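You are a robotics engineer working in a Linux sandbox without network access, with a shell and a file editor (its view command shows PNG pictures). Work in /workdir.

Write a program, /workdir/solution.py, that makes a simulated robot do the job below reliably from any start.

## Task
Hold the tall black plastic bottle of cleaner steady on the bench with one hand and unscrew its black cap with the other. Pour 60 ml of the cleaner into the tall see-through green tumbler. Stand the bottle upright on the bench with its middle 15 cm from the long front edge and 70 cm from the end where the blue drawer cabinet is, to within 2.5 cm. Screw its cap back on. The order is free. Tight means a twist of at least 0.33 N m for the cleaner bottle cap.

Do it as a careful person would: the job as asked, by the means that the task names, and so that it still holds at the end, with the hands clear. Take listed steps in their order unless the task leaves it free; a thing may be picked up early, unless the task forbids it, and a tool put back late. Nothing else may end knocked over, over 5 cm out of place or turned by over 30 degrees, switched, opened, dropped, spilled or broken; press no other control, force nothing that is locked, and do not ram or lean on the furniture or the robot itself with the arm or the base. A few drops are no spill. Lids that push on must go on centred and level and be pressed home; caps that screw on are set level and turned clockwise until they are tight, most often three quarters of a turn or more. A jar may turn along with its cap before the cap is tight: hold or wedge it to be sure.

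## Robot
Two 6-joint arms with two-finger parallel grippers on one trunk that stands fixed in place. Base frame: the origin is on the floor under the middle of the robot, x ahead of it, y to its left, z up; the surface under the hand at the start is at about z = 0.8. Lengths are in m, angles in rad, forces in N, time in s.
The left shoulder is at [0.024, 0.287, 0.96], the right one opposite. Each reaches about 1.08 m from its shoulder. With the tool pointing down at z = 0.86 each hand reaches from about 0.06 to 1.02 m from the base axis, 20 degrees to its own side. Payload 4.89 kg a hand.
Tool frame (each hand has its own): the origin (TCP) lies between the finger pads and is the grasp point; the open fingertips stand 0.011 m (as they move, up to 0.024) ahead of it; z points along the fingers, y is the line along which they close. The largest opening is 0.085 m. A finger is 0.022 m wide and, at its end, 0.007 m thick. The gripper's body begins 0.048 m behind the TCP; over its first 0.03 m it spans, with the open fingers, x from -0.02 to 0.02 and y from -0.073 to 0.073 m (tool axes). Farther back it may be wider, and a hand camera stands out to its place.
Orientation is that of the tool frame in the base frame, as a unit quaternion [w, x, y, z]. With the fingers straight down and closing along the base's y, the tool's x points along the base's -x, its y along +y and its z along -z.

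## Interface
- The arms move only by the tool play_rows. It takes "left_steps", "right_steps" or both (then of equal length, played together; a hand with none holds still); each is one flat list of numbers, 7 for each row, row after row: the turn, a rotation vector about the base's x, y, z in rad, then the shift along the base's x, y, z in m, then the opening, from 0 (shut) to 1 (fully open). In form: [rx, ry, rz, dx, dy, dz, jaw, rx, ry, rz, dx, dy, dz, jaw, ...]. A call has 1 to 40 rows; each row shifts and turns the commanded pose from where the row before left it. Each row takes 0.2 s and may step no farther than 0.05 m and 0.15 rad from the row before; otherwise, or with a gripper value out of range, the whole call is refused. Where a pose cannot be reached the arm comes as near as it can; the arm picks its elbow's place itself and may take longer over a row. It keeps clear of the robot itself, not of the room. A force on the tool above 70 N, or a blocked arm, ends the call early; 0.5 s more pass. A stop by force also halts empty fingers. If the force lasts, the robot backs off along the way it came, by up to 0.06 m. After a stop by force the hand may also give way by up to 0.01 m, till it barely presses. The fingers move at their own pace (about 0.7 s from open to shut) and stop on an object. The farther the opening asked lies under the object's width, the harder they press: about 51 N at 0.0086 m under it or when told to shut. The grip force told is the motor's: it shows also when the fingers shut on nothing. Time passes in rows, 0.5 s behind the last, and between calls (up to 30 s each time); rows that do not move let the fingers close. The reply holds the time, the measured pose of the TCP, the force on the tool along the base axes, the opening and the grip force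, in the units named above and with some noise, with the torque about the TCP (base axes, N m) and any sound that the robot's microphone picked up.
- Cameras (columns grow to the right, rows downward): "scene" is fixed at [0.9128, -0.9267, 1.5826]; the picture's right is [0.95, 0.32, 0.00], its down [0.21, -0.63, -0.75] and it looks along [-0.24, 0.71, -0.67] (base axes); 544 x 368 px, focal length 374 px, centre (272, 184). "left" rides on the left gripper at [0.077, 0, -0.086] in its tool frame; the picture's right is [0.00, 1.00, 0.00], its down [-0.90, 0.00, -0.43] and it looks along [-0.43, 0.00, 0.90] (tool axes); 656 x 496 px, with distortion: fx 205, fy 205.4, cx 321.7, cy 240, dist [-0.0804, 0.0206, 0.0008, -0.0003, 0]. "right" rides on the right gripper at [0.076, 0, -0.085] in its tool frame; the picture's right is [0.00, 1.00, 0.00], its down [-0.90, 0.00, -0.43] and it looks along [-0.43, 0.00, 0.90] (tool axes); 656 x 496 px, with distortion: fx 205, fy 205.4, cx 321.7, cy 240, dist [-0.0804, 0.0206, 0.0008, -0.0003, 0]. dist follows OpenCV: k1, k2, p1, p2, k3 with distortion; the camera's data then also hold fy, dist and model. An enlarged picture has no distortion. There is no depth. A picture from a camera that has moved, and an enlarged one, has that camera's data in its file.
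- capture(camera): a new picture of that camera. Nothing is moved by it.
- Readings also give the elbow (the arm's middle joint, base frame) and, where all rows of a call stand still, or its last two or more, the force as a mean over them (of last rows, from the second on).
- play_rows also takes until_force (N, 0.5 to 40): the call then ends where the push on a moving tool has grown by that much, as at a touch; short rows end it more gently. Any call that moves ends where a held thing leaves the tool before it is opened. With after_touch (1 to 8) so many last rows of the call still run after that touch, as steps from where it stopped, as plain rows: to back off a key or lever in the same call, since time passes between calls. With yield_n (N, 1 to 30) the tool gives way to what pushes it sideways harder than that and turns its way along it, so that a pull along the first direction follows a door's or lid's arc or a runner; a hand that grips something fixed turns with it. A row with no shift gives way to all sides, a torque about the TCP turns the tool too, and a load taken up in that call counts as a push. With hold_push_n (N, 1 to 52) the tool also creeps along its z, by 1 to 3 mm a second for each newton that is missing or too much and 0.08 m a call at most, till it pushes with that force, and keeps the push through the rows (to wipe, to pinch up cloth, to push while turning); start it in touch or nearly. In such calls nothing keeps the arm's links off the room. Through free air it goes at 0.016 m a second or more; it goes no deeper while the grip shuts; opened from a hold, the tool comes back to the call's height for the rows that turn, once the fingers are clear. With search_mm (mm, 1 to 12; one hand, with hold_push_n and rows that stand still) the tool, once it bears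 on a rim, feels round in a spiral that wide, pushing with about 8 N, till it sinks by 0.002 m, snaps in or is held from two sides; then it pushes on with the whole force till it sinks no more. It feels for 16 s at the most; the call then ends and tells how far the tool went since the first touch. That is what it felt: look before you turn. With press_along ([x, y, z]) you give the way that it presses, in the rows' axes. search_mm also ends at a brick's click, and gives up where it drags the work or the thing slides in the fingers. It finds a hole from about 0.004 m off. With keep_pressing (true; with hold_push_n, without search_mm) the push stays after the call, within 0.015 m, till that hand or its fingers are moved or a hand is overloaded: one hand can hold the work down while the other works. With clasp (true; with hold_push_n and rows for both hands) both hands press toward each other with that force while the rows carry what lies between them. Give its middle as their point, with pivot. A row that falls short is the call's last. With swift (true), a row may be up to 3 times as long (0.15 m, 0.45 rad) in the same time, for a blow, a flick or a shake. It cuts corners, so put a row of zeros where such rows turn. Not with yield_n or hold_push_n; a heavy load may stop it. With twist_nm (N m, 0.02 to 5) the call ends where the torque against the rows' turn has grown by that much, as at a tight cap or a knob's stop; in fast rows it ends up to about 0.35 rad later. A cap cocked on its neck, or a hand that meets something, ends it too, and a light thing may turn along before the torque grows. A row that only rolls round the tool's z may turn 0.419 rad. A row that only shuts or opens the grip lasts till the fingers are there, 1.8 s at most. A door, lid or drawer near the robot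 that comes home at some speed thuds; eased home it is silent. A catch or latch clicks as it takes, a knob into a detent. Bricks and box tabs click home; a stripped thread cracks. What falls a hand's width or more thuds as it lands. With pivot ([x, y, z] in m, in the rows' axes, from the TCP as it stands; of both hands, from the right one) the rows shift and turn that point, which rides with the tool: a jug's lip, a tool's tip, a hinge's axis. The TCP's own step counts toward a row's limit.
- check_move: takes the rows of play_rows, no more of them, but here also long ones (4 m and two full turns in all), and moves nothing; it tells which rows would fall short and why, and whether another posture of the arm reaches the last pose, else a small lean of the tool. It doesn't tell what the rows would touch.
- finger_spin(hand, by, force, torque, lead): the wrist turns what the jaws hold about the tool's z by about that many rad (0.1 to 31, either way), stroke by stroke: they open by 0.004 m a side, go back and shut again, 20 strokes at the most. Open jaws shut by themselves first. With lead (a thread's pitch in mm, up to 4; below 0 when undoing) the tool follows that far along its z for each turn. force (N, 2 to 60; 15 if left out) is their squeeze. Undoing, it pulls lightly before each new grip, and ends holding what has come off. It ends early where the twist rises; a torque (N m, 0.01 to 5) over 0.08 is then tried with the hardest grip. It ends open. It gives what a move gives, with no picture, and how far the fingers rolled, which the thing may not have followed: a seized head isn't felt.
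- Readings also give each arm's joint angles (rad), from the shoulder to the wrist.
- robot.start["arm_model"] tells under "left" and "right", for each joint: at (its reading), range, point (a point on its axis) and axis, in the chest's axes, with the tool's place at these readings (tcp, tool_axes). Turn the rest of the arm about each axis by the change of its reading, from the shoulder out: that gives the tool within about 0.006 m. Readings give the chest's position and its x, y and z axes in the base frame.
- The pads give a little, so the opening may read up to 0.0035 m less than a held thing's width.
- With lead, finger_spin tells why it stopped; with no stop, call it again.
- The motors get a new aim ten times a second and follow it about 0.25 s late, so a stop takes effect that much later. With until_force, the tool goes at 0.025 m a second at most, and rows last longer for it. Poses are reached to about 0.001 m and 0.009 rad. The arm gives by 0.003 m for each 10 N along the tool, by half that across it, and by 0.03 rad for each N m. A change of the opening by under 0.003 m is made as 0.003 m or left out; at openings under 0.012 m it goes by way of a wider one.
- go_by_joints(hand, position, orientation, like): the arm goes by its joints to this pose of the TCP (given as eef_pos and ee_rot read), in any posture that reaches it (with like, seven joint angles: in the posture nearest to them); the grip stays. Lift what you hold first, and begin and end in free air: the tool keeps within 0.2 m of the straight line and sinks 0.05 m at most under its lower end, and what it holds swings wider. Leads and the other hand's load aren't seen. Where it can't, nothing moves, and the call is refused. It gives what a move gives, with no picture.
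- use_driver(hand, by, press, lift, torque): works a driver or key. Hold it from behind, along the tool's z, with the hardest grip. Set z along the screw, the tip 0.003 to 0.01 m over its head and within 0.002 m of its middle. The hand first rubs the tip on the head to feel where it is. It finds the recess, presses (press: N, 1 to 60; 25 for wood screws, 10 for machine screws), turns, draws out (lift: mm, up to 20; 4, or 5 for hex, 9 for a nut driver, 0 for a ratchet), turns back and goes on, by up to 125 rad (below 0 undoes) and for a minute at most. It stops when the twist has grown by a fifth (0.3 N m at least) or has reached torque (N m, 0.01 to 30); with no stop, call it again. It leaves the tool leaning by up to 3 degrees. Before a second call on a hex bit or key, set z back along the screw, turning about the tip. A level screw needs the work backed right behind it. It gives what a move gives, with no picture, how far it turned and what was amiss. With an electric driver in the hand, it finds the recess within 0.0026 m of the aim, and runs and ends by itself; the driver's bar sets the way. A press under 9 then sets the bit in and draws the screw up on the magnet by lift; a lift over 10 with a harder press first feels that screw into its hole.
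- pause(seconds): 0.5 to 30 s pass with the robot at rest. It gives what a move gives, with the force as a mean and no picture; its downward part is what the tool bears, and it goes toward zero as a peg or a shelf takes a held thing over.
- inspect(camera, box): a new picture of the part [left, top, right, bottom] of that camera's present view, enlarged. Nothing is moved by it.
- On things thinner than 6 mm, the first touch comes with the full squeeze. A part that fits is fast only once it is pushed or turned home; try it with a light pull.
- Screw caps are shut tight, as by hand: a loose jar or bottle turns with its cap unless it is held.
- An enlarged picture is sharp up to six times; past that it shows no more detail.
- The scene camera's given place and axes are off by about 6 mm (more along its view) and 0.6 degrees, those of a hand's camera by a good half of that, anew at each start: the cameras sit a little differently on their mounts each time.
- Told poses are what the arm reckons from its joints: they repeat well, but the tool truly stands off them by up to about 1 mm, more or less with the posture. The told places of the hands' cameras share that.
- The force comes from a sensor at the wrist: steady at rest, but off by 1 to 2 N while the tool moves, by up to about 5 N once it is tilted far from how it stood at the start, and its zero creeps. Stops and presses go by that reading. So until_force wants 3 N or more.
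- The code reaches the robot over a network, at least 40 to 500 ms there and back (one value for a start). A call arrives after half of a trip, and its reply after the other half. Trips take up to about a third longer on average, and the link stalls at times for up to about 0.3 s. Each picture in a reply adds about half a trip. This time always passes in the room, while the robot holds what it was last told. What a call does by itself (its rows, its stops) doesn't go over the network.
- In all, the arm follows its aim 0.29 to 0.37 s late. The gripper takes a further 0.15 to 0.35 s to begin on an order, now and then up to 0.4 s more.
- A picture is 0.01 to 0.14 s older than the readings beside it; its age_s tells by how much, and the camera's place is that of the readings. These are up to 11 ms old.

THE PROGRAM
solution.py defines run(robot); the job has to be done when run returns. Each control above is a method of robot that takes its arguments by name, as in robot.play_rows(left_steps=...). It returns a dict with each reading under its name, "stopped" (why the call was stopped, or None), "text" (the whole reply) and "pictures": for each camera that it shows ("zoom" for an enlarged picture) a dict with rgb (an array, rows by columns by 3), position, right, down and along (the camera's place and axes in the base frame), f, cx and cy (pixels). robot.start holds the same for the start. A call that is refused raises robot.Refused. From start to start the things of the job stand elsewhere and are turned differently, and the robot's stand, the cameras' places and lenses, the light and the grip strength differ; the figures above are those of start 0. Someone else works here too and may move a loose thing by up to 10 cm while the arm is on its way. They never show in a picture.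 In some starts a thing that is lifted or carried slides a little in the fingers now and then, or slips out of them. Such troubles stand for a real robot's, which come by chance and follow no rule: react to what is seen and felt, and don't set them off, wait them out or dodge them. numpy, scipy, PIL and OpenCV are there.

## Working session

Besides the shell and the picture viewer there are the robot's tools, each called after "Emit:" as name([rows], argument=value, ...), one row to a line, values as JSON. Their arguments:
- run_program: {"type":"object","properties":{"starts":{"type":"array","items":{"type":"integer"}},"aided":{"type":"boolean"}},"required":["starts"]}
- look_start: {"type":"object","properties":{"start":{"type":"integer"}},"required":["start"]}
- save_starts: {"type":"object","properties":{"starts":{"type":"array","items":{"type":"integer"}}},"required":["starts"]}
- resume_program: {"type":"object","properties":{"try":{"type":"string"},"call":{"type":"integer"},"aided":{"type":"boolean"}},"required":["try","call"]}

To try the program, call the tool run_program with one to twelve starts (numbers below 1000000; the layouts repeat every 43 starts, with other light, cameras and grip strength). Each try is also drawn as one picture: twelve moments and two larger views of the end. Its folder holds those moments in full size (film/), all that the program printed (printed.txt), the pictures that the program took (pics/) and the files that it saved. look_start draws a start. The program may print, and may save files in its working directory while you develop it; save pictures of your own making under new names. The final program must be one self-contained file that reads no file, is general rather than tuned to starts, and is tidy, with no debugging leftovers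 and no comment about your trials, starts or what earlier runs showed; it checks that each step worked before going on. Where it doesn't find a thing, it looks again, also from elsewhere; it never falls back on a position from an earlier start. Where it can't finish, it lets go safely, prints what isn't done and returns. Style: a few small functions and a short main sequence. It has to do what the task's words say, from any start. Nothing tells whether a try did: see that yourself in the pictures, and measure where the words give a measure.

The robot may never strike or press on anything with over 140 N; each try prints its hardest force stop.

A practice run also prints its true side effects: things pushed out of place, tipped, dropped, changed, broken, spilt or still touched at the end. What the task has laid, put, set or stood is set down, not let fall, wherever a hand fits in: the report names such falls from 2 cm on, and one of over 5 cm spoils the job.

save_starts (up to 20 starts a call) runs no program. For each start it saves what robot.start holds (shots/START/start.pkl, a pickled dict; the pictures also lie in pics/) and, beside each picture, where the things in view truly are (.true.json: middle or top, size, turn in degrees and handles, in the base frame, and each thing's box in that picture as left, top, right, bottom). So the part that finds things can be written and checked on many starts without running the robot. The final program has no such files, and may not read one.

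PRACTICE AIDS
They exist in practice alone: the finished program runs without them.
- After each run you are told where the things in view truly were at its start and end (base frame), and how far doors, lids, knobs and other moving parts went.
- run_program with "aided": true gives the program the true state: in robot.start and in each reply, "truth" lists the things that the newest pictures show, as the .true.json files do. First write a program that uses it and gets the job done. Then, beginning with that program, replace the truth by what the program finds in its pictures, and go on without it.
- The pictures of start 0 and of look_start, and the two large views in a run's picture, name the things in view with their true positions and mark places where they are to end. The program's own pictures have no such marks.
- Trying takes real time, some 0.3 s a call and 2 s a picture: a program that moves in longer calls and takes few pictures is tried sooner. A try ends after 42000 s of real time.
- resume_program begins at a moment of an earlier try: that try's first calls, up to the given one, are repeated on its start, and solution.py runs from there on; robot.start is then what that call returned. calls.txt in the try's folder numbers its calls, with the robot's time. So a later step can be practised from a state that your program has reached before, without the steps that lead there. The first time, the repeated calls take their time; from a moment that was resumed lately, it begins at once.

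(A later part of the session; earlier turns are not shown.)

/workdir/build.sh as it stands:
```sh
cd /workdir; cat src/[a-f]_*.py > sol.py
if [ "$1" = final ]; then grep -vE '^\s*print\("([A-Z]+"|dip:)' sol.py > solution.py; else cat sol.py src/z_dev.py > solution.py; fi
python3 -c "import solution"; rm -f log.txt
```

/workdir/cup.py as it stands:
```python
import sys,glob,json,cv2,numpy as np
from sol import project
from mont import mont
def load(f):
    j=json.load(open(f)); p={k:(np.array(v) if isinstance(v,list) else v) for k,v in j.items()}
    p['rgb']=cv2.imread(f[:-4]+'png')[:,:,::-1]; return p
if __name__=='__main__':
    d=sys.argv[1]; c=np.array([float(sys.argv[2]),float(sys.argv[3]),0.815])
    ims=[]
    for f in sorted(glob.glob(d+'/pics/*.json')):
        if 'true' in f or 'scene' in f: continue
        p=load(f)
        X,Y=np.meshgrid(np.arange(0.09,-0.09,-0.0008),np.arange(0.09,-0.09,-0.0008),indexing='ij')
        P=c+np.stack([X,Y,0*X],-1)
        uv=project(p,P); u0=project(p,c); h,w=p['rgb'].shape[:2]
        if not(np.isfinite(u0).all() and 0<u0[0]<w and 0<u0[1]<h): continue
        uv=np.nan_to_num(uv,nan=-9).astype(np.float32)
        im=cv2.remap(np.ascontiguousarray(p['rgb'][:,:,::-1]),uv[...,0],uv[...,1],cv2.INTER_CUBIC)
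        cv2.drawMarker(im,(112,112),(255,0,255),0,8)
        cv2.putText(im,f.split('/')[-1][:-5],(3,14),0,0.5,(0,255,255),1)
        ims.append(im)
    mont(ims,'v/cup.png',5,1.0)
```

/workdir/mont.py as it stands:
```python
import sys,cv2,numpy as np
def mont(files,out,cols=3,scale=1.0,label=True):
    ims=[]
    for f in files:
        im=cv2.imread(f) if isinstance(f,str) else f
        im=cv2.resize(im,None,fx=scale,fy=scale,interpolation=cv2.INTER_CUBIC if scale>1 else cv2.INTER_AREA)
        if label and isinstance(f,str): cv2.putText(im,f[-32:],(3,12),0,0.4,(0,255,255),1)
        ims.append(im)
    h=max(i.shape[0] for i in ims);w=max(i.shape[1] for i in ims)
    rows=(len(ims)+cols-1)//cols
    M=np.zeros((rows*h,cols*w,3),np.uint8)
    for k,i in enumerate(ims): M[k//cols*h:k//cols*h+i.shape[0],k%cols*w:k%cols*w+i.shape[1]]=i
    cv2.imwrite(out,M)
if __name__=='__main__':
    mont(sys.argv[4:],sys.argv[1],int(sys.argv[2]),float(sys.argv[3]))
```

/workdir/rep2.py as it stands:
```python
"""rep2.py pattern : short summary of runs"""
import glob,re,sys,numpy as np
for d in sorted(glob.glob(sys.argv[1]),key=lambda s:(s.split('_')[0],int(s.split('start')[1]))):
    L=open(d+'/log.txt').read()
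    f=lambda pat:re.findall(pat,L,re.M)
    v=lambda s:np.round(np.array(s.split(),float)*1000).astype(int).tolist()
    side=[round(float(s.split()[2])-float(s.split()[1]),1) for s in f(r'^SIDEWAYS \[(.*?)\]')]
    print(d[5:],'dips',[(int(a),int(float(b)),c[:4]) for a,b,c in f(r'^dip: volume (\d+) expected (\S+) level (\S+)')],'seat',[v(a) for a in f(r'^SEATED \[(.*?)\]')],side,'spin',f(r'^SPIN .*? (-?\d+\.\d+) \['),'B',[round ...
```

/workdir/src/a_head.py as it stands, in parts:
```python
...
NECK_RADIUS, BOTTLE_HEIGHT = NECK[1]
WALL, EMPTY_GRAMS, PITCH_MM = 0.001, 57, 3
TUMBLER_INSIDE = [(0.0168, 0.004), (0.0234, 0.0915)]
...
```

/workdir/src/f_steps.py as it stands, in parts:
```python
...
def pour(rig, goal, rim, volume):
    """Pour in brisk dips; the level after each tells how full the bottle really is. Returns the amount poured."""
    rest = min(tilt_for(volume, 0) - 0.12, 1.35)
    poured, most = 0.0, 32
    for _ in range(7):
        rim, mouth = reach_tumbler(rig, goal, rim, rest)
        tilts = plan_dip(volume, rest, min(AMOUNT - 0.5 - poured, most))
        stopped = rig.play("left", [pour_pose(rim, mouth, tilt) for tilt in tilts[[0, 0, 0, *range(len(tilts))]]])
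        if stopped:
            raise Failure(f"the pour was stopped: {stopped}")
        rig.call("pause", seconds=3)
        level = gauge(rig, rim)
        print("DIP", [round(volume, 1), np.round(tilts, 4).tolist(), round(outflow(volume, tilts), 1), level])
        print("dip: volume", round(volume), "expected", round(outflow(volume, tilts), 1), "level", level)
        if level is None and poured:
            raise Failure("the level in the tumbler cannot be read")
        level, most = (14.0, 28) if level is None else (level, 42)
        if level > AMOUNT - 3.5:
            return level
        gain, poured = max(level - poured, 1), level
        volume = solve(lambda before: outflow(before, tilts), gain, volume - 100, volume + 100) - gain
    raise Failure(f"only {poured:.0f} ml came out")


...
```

Emit:
run_program(starts=[182,183,114,177,100,101])

```text
start 182: the program ran to its end; ended at 353 s after 148 calls; force stops 0; side effects: none; picture: runs/047_start182/film.png
truly, at the start (base frame, m): cleaner bottle middle [0.596, -0.084, 0.882], turned 139.0 degrees; rinse tumbler middle [0.947, 0.018, 0.846], turned -90.0 degrees; front bench strip top [0.53, -0.15, 0.8], turned -90.0 degrees; cleaner bottle cap middle [0.596, -0.084, 0.962], turned 139.0 degrees; big cleaning brush middle [0.789, -0.23, 0.804], turned -4.0 degrees; small cleaning brush middle [0.774, -0.217, 0.803], turned -51.0 degrees
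truly, at the end (base frame, m): cleaner bottle middle [0.54, -0.248, 0.882], turned 127.0 degrees; rinse tumbler middle [0.947, 0.018, 0.846], turned -90.0 degrees; front bench strip top [0.53, -0.15, 0.8], turned -90.0 degrees; cleaner bottle cap middle [0.54, -0.248, 0.962], turned 115.0 degrees; airbrush handle middle [0.757, -0.076, 0.806], turned -6.0 degrees; big cleaning brush middle [0.789, -0.23, 0.804], turned -4.0 degrees; airbrush body middle [0.806, -0.097, 0.808], turned 101.0 degrees; air valve middle [0.786, -0.031, 0.806], turned 51.0 degrees; small plastic cup middle [0.817, -0.152, 0.816], turned -90.0 degrees; spring guide middle [0.806, -0.048, 0.805], turned 9.0 degrees; paper towel middle [0.825, -0.132, 0.803], its own corners [[0.7, 0.006, 0.8], [0.697, -0.248, 0.8], [0.949, -0.277, 0.8], [0.944, -0.01, 0.833]], 100% lying open; needle guide middle [0.829, -0.039, 0.803], turned -174.0 degrees; wooden clay tool middle [0.824, -0.299, 0.805], turned -94.0 degrees; blue paintbrush middle [0.839, -0.236, 0.803], turned -58.0 degrees; steel pick middle [0.831, -0.317, 0.803], turned -85.0 degrees; sculpting spatula middle [0.839, -0.328, 0.802], turned -84.0 degrees
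truly, parts that move: turntable plate turns from 0 (shut) to 360 (open) degrees: 0 at the start, 0 to 0 on the way, 0 at the end; spray trigger slides from 0 (shut) to 3 (open) mm: -0 at the start, -0 to -0 on the way, -0 at the end; regulator knob turns from 0 (shut) to 280 (open) degrees: 0 at the start, 0 to 0 on the way, 0 at the end; compressor power key slides from 0 (shut) to 2 (open) mm: -0 at the start, -0 to -0 on the way, -0 at the end; pliers handle turns from 0 (shut) to 28 (open) degrees: -0 at the start, -0 to -0 on the way, -0 at the end
dip: volume 231 expected 32.0 level 27.630304767754826
dip: volume 197 expected 31.9 level 57.97996355313125
Poured 58 ml.
Done.

start 183: the program ran to its end; ended at 360 s after 147 calls; force stops 0; side effects: none; picture: runs/047_start183/film.png
truly, at the start (base frame, m): cleaner bottle middle [0.499, -0.01, 0.882], turned -166.0 degrees; rinse tumbler middle [0.847, 0.118, 0.846], turned -90.0 degrees; front bench strip top [0.43, -0.05, 0.8], turned -90.0 degrees; cleaner bottle cap middle [0.499, -0.01, 0.962], turned -166.0 degrees; spout cap middle [0.818, -0.365, 0.931], turned -90.0 degrees
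truly, at the end (base frame, m): cleaner bottle middle [0.433, -0.146, 0.882], turned -165.0 degrees; rinse tumbler middle [0.847, 0.118, 0.846], turned -90.0 degrees; front bench strip top [0.43, -0.05, 0.8], turned -90.0 degrees; cleaner bottle cap middle [0.433, -0.146, 0.962], turned 173.0 degrees; airbrush handle middle [0.657, 0.024, 0.806], turned -6.0 degrees; big cleaning brush middle [0.689, -0.13, 0.804], turned -4.0 degrees; airbrush body middle [0.706, 0.003, 0.808], turned 101.0 degrees; air valve middle [0.686, 0.069, 0.806], turned 51.0 degrees; small plastic cup middle [0.717, -0.052, 0.816], turned -90.0 degrees; paper towel middle [0.725, -0.032, 0.803], its own corners [[0.6, 0.106, 0.8], [0.597, -0.148, 0.8], [0.849, -0.177, 0.8], [0.844, 0.09, 0.833]], 100% lying open; needle guide middle [0.729, 0.061, 0.803], turned -174.0 degrees; wooden clay tool middle [0.724, -0.199, 0.805], turned -94.0 degrees; blue paintbrush middle [0.739, -0.136, 0.803], turned -58.0 degrees; steel pick middle [0.731, -0.217, 0.803], turned -85.0 degrees; sculpting spatula middle [0.739, -0.228, 0.802], turned -84.0 degrees; needle case middle [0.734, 0.144, 0.808], turned 69.0 degrees
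truly, parts that move: turntable plate turns from 0 (shut) to 360 (open) degrees: 0 at the start, 0 to 0 on the way, 0 at the end; regulator knob turns from 0 (shut) to 280 (open) degrees: 0 at the start, 0 to 0 on the way, 0 at the end; drain lever turns from 0 (shut) to 90 (open) degrees: -0 at the start, -0 to -0 on the way, -0 at the end; spray trigger slides from 0 (shut) to 3 (open) mm: -0 at the start, -0 to -0 on the way, -0 at the end; compressor power key slides from 0 (shut) to 2 (open) mm: -0 at the start, -0 to -0 on the way, -0 at the end; pliers handle turns from 0 (shut) to 28 (open) degrees: -0 at the start, -0 to -0 on the way, -0 at the end
dip: volume 230 expected 32.0 level 38.55909046615601
dip: volume 201 expected 20.9 level 57.171127709294716
Poured 57 ml.
Done.

start 114: the program ran to its end; ended at 337 s after 148 calls; force stops 0; side effects: none; picture: runs/047_start114/film.png
truly, at the start (base frame, m): cleaner bottle middle [0.48, -0.064, 0.882], turned 55.0 degrees; rinse tumbler middle [0.897, 0.069, 0.846], turned -90.0 degrees; front bench strip top [0.48, -0.1, 0.8], turned -90.0 degrees; cleaner bottle cap middle [0.48, -0.064, 0.962], turned 55.0 degrees; airbrush handle middle [0.707, -0.026, 0.806], turned -6.0 degrees; air valve middle [0.736, 0.019, 0.806], turned 51.0 degrees; needle case middle [0.784, 0.095, 0.808], turned 69.0 degrees; needle guide middle [0.779, 0.011, 0.803], turned -174.0 degrees; airbrush body middle [0.756, -0.047, 0.808], turned 101.0 degrees; green paint jar cap middle [0.897, 0.136, 0.872], turned -15.0 degrees
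truly, at the end (base frame, m): cleaner bottle middle [0.483, -0.197, 0.882], turned 50.0 degrees; rinse tumbler middle [0.897, 0.069, 0.846], turned -90.0 degrees; front bench strip top [0.48, -0.1, 0.8], turned -90.0 degrees; cleaner bottle cap middle [0.483, -0.197, 0.962], turned 41.0 degrees; airbrush handle middle [0.707, -0.026, 0.806], turned -6.0 degrees; big cleaning brush middle [0.739, -0.18, 0.804], turned -4.0 degrees; small cleaning brush middle [0.724, -0.167, 0.803], turned -51.0 degrees; airbrush body middle [0.756, -0.047, 0.808], turned 101.0 degrees; air valve middle [0.736, 0.019, 0.806], turned 51.0 degrees; small plastic cup middle [0.767, -0.102, 0.816], turned -90.0 degrees; paper towel middle [0.775, -0.081, 0.803], its own corners [[0.65, 0.056, 0.8], [0.647, -0.198, 0.8], [0.899, -0.227, 0.8], [0.894, 0.04, 0.833]], 100% lying open; needle guide middle [0.779, 0.011, 0.803], turned -174.0 degrees; wooden clay tool middle [0.774, -0.249, 0.805], turned -94.0 degrees; blue paintbrush middle [0.789, -0.186, 0.803], turned -58.0 degrees; steel pick middle [0.781, -0.267, 0.803], turned -85.0 degrees; sculpting spatula middle [0.789, -0.277, 0.802], turned -84.0 degrees
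truly, parts that move: turntable plate turns from 0 (shut) to 360 (open) degrees: 0 at the start, 0 to 0 on the way, 0 at the end; spray trigger slides from 0 (shut) to 3 (open) mm: -0 at the start, -0 to -0 on the way, -0 at the end; regulator knob turns from 0 (shut) to 280 (open) degrees: 0 at the start, 0 to 0 on the way, 0 at the end; drain lever turns from 0 (shut) to 90 (open) degrees: -0 at the start, -0 to -0 on the way, -0 at the end; compressor power key slides from 0 (shut) to 2 (open) mm: -0 at the start, -0 to -0 on the way, -0 at the end; pliers handle turns from 0 (shut) to 28 (open) degrees: -0 at the start, -0 to -0 on the way, -0 at the end
dip: volume 194 expected 32.0 level 37.11886691541499
dip: volume 164 expected 22.4 level 57.709958862596714
Poured 58 ml.
Done.

start 177: the program ran to its end; ended at 308 s after 148 calls; force stops 0; side effects: none; picture: runs/047_start177/film.png
truly, at the start (base frame, m): cleaner bottle middle [0.507, -0.066, 0.882], turned 151.0 degrees; rinse tumbler middle [0.897, 0.068, 0.846], turned -90.0 degrees; front bench strip top [0.48, -0.1, 0.8], turned -90.0 degrees; cleaner bottle cap middle [0.507, -0.066, 0.962], turned 151.0 degrees
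truly, at the end (base frame, m): cleaner bottle middle [0.476, -0.203, 0.882], turned 158.0 degrees; rinse tumbler middle [0.897, 0.068, 0.846], turned -90.0 degrees; front bench strip top [0.48, -0.1, 0.8], turned -90.0 degrees; cleaner bottle cap middle [0.476, -0.203, 0.962], turned 143.0 degrees; airbrush handle middle [0.707, -0.026, 0.806], turned -6.0 degrees; big cleaning brush middle [0.739, -0.18, 0.804], turned -4.0 degrees; small cleaning brush middle [0.724, -0.167, 0.803], turned -51.0 degrees; airbrush body middle [0.756, -0.047, 0.808], turned 101.0 degrees; air valve middle [0.736, 0.019, 0.806], turned 51.0 degrees; small plastic cup middle [0.767, -0.102, 0.816], turned -90.0 degrees; paper towel middle [0.775, -0.082, 0.803], its own corners [[0.65, 0.056, 0.8], [0.647, -0.198, 0.8], [0.899, -0.227, 0.8], [0.894, 0.04, 0.833]], 100% lying open; wooden clay tool middle [0.774, -0.249, 0.805], turned -94.0 degrees; needle guide middle [0.779, 0.011, 0.803], turned -174.0 degrees; blue paintbrush middle [0.789, -0.186, 0.803], turned -58.0 degrees; steel pick middle [0.781, -0.267, 0.803], turned -85.0 degrees; sculpting spatula middle [0.789, -0.278, 0.802], turned -84.0 degrees
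truly, parts that move: turntable plate turns from 0 (shut) to 360 (open) degrees: 0 at the start, 0 to 0 on the way, 0 at the end; spray trigger slides from 0 (shut) to 3 (open) mm: -0 at the start, -0 to -0 on the way, -0 at the end; regulator knob turns from 0 (shut) to 280 (open) degrees: 0 at the start, 0 to 0 on the way, 0 at the end; drain lever turns from 0 (shut) to 90 (open) degrees: -0 at the start, -0 to -0 on the way, -0 at the end; compressor power key slides from 0 (shut) to 2 (open) mm: -0 at the start, -0 to -0 on the way, -0 at the end; pliers handle turns from 0 (shut) to 28 (open) degrees: -0 at the start, -0 to -0 on the way, -0 at the end
dip: volume 245 expected 32.0 level 39.284212133900475
dip: volume 217 expected 20.2 level 57.440347009979156
Poured 57 ml.
Done.

start 100: the program ran to its end; ended at 312 s after 146 calls; force stops 0; side effects: none; picture: runs/047_start100/film.png
truly, at the start (base frame, m): cleaner bottle middle [0.542, 0.08, 0.882], turned 123.0 degrees; rinse tumbler middle [0.947, 0.219, 0.846], turned -90.0 degrees; front bench strip top [0.53, 0.05, 0.8], turned -90.0 degrees; cleaner bottle cap middle [0.542, 0.08, 0.962], turned 123.0 degrees
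truly, at the end (base frame, m): cleaner bottle middle [0.534, -0.061, 0.882], turned 122.0 degrees; rinse tumbler middle [0.947, 0.219, 0.846], turned -90.0 degrees; front bench strip top [0.53, 0.05, 0.8], turned -90.0 degrees; cleaner bottle cap middle [0.534, -0.061, 0.962], turned 111.0 degrees; airbrush handle middle [0.757, 0.124, 0.806], turned -6.0 degrees; big cleaning brush middle [0.789, -0.03, 0.804], turned -4.0 degrees; small cleaning brush middle [0.774, -0.017, 0.803], turned -51.0 degrees; airbrush body middle [0.806, 0.103, 0.808], turned 101.0 degrees; small plastic cup middle [0.817, 0.048, 0.816], turned -90.0 degrees; air valve middle [0.786, 0.169, 0.806], turned 51.0 degrees; paper towel middle [0.825, 0.069, 0.802], its own corners [[0.7, 0.206, 0.8], [0.697, -0.048, 0.8], [0.949, -0.077, 0.8], [0.943, 0.19, 0.834]], 100% lying open; wooden clay tool middle [0.824, -0.099, 0.805], turned -94.0 degrees; needle guide middle [0.829, 0.161, 0.803], turned -174.0 degrees; blue paintbrush middle [0.839, -0.036, 0.803], turned -58.0 degrees; steel pick middle [0.831, -0.117, 0.803], turned -85.0 degrees; sculpting spatula middle [0.839, -0.127, 0.802], turned -84.0 degrees
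truly, parts that move: turntable plate turns from 0 (shut) to 360 (open) degrees: 0 at the start, 0 to 0 on the way, 0 at the end; regulator knob turns from 0 (shut) to 280 (open) degrees: 0 at the start, 0 to 0 on the way, 0 at the end; spray trigger slides from 0 (shut) to 3 (open) mm: -0 at the start, -0 to -0 on the way, -0 at the end; pliers handle turns from 0 (shut) to 28 (open) degrees: -0 at the start, -0 to -0 on the way, -0 at the end
dip: volume 216 expected 32.0 level 52.65418292499968
dip: volume 193 expected 6.8 level 59.06391641411805
Poured 59 ml.
Done.

start 101: the program ran to its end; ended at 350 s after 148 calls; force stops 0; side effects: none; picture: runs/047_start101/film.png
truly, at the start (base frame, m): cleaner bottle middle [0.471, -0.044, 0.882], turned 40.0 degrees; rinse tumbler middle [0.847, 0.069, 0.846], turned -90.0 degrees; front bench strip top [0.43, -0.1, 0.8], turned -90.0 degrees; cleaner bottle cap middle [0.471, -0.044, 0.962], turned 40.0 degrees
truly, at the end (base frame, m): cleaner bottle middle [0.435, -0.199, 0.882], turned 44.0 degrees; rinse tumbler middle [0.847, 0.069, 0.846], turned -90.0 degrees; front bench strip top [0.43, -0.1, 0.8], turned -90.0 degrees; cleaner bottle cap middle [0.435, -0.199, 0.962], turned 26.0 degrees; airbrush handle middle [0.657, -0.026, 0.806], turned -6.0 degrees; big cleaning brush middle [0.689, -0.18, 0.804], turned -4.0 degrees; small cleaning brush middle [0.674, -0.167, 0.803], turned -51.0 degrees; airbrush body middle [0.706, -0.047, 0.808], turned 101.0 degrees; air valve middle [0.686, 0.019, 0.806], turned 51.0 degrees; small plastic cup middle [0.717, -0.102, 0.816], turned -90.0 degrees; paper towel middle [0.725, -0.081, 0.803], its own corners [[0.6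, 0.056, 0.8], [0.597, -0.198, 0.8], [0.849, -0.227, 0.8], [0.844, 0.04, 0.833]], 100% lying open; needle guide middle [0.729, 0.011, 0.803], turned -174.0 degrees; wooden clay tool middle [0.724, -0.249, 0.805], turned -94.0 degrees; blue paintbrush middle [0.739, -0.186, 0.803], turned -58.0 degrees; steel pick middle [0.731, -0.267, 0.803], turned -85.0 degrees; sculpting spatula middle [0.739, -0.277, 0.802], turned -84.0 degrees
truly, parts that move: turntable plate turns from 0 (shut) to 360 (open) degrees: 0 at the start, 0 to 0 on the way, 0 at the end; spray trigger slides from 0 (shut) to 3 (open) mm: -0 at the start, -0 to -0 on the way, -0 at the end; regulator knob turns from 0 (shut) to 280 (open) degrees: 0 at the start, 0 to 0 on the way, 0 at the end; drain lever turns from 0 (shut) to 90 (open) degrees: -0 at the start, -0 to -0 on the way, -0 at the end; compressor power key slides from 0 (shut) to 2 (open) mm: -0 at the start, -0 to -0 on the way, -0 at the end; pliers handle turns from 0 (shut) to 28 (open) degrees: -0 at the start, -0 to -0 on the way, -0 at the end
dip: volume 256 expected 32.0 level 34.51297695255623
dip: volume 225 expected 25.0 level 58.521152591887095
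Poured 59 ml.
Done.
```

```bash
cd /workdir; R=runs/047_start; python3 lv2.py v/a.png ${R}182:.947,.018 ${R}183:.847,.118 ${R}114:.897,.069 ${R}177:.897,.068 ${R}100:.947,.219 ${R}101:.847,.069 >/dev/null; python3 rep2.py 'runs/047_*' | cut -c1-330
```

```text
047_start100 dips [(216, 32, '52.6'), (193, 6, '59.0')] seat [[0, -1, 4]] [9.6] spin ['-8.727', '6.283'] B [0.68, 0.72, 0.71, 0.69, 0.56, 0.75, 0.72, 0.73] []
047_start101 dips [(256, 32, '34.5'), (225, 25, '58.5')] seat [[-1, 0, 2]] [10.6] spin ['-8.552', '6.126'] B [0.56, 0.52, 0.53, 0.53, 0.43, 0.59, 0.54, 0.58] []
047_start114 dips [(194, 32, '37.1'), (164, 22, '57.7')] seat [[-1, -1, 4]] [10.1] spin ['-8.552', '6.44'] B [0.53, 0.53, 0.54, 0.54, 0.48, 0.58, 0.54, 0.56] []
047_start177 dips [(245, 32, '39.2'), (217, 20, '57.4')] seat [[1, -1, 2]] [10.4] spin ['-8.552', '6.475'] B [0.64, 0.71, 0.62, 0.57, 0.45, 0.74, 0.71, 0.73] []
047_start182 dips [(231, 32, '27.6'), (197, 31, '57.9')] seat [[2, -1, 3]] [10.6] spin ['-8.378', '6.37'] B [0.54, 0.59, 0.61, 0.58, 0.53, 0.65, 0.6, 0.63] []
047_start183 dips [(230, 32, '38.5'), (201, 20, '57.1')] seat [[-1, 0, 0]] [12.2] spin ['-8.727', '6.283'] B [0.46, 0.59, 0.57, 0.52, 0.49, 0.63, 0.59, 0.62] []
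```

View /workdir/v/a.png

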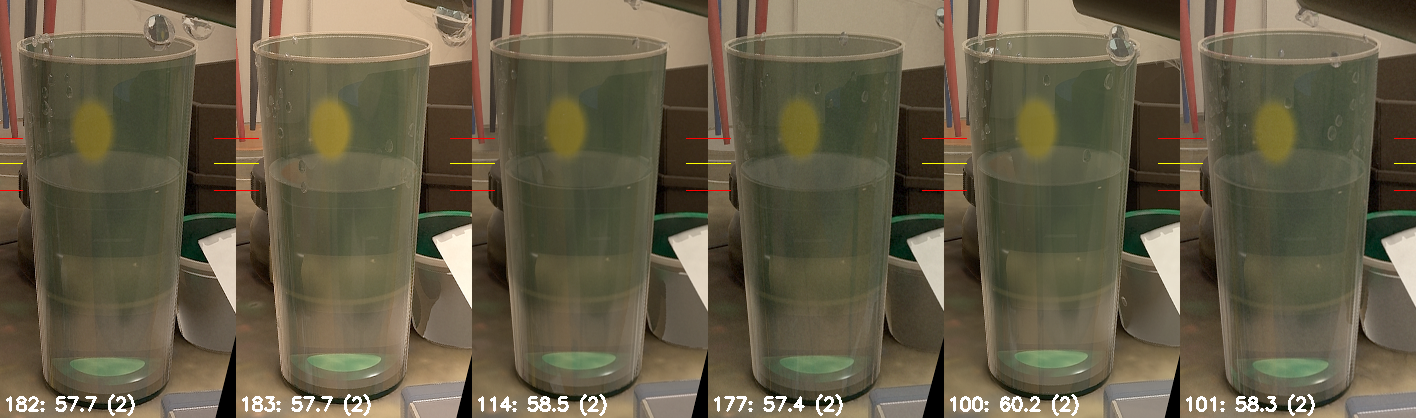

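```bash
cd /workdir; sed -i 's/0.001, 57, 3/0.001, 52, 3/' src/a_head.py; sed -i 's/poured, most = 0.0, 32/poured, most = 0.0, 30/; s/min(AMOUNT - 0.5 - poured, most)/min(AMOUNT + 1 - poured, most)/' src/f_steps.py; sh build.sh final; python3 lint.py; awk 'length>120{print FNR": "length}' solution.py; diff final_037.py solution.py; cp -r src src_v5; cp solution.py final_v5.py
```

```text
[(17, 'fetch_cap'), (17, 'screw_on'), (18, 'turn_cap_over'), (19, 'find_goal'), (20, 'pour'), (20, 'stand_bottle'), (21, 'bring_bottle'), (22, 'run')] 98
40c40,41
< WEIR, BRISK_HEAD, LIP_BACK = 3.1e5, 0.0062, 0.004
---
> # Tipping over one period of the liquid's slosh keeps the stream even. The lip is held just short of the rim's middle.
> WEIR, BRISK_HEAD, SLOSH_TIME, LIP_BACK = 3.1e5, 0.0065, 0.6, 0.001
359,366c360,368
<     """The tilts, one a row, of a brisk dip from rest and back that pours the wanted amount."""
<     def dip(tilt, hold):
<         return np.concatenate([rest + ramp * (tilt - rest), [tilt] * hold, rest + ramp[-2::-1] * (tilt - rest)])
< 
<     brisk = tilt_for(volume - wanted / 2, BRISK_HEAD)
<     ramp = np.linspace(0, 1, int((brisk + 0.02 - rest) / 0.14) + 2)
<     hold = next((rows for rows in range(24) if outflow(volume, dip(brisk, rows)) >= wanted), 24)
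<     return dip(solve(lambda tilt: outflow(volume, dip(tilt, hold)), wanted, rest, brisk + 0.02), hold)
---
>     """The tilts, one a row, of a dip from rest and back that pours the wanted amount in an even stream."""
>     def dip(extra, hold):
>         rows = np.cumsum([0, ramp, hold, ramp])
>         return np.interp(range(rows[-1] + 1), rows, [rest, first + extra, last + extra, rest])
> 
>     first, last = tilt_for(volume, BRISK_HEAD), tilt_for(volume - wanted, BRISK_HEAD)
>     ramp = max(round(SLOSH_TIME / ROW_TIME), int((last + 0.02 - rest) / 0.14) + 1)
>     hold = next((rows for rows in range(1, 24) if outflow(volume, dip(0, rows)) >= wanted), 24)
>     return dip(solve(lambda extra: outflow(volume, dip(extra, hold)), wanted, -0.08, 0.02), hold)
936c938
<         tilts = plan_dip(volume, rest, min(AMOUNT - 0.5 - poured, most))
---
>         tilts = plan_dip(volume, rest, min(AMOUNT + 1 - poured, most))
```

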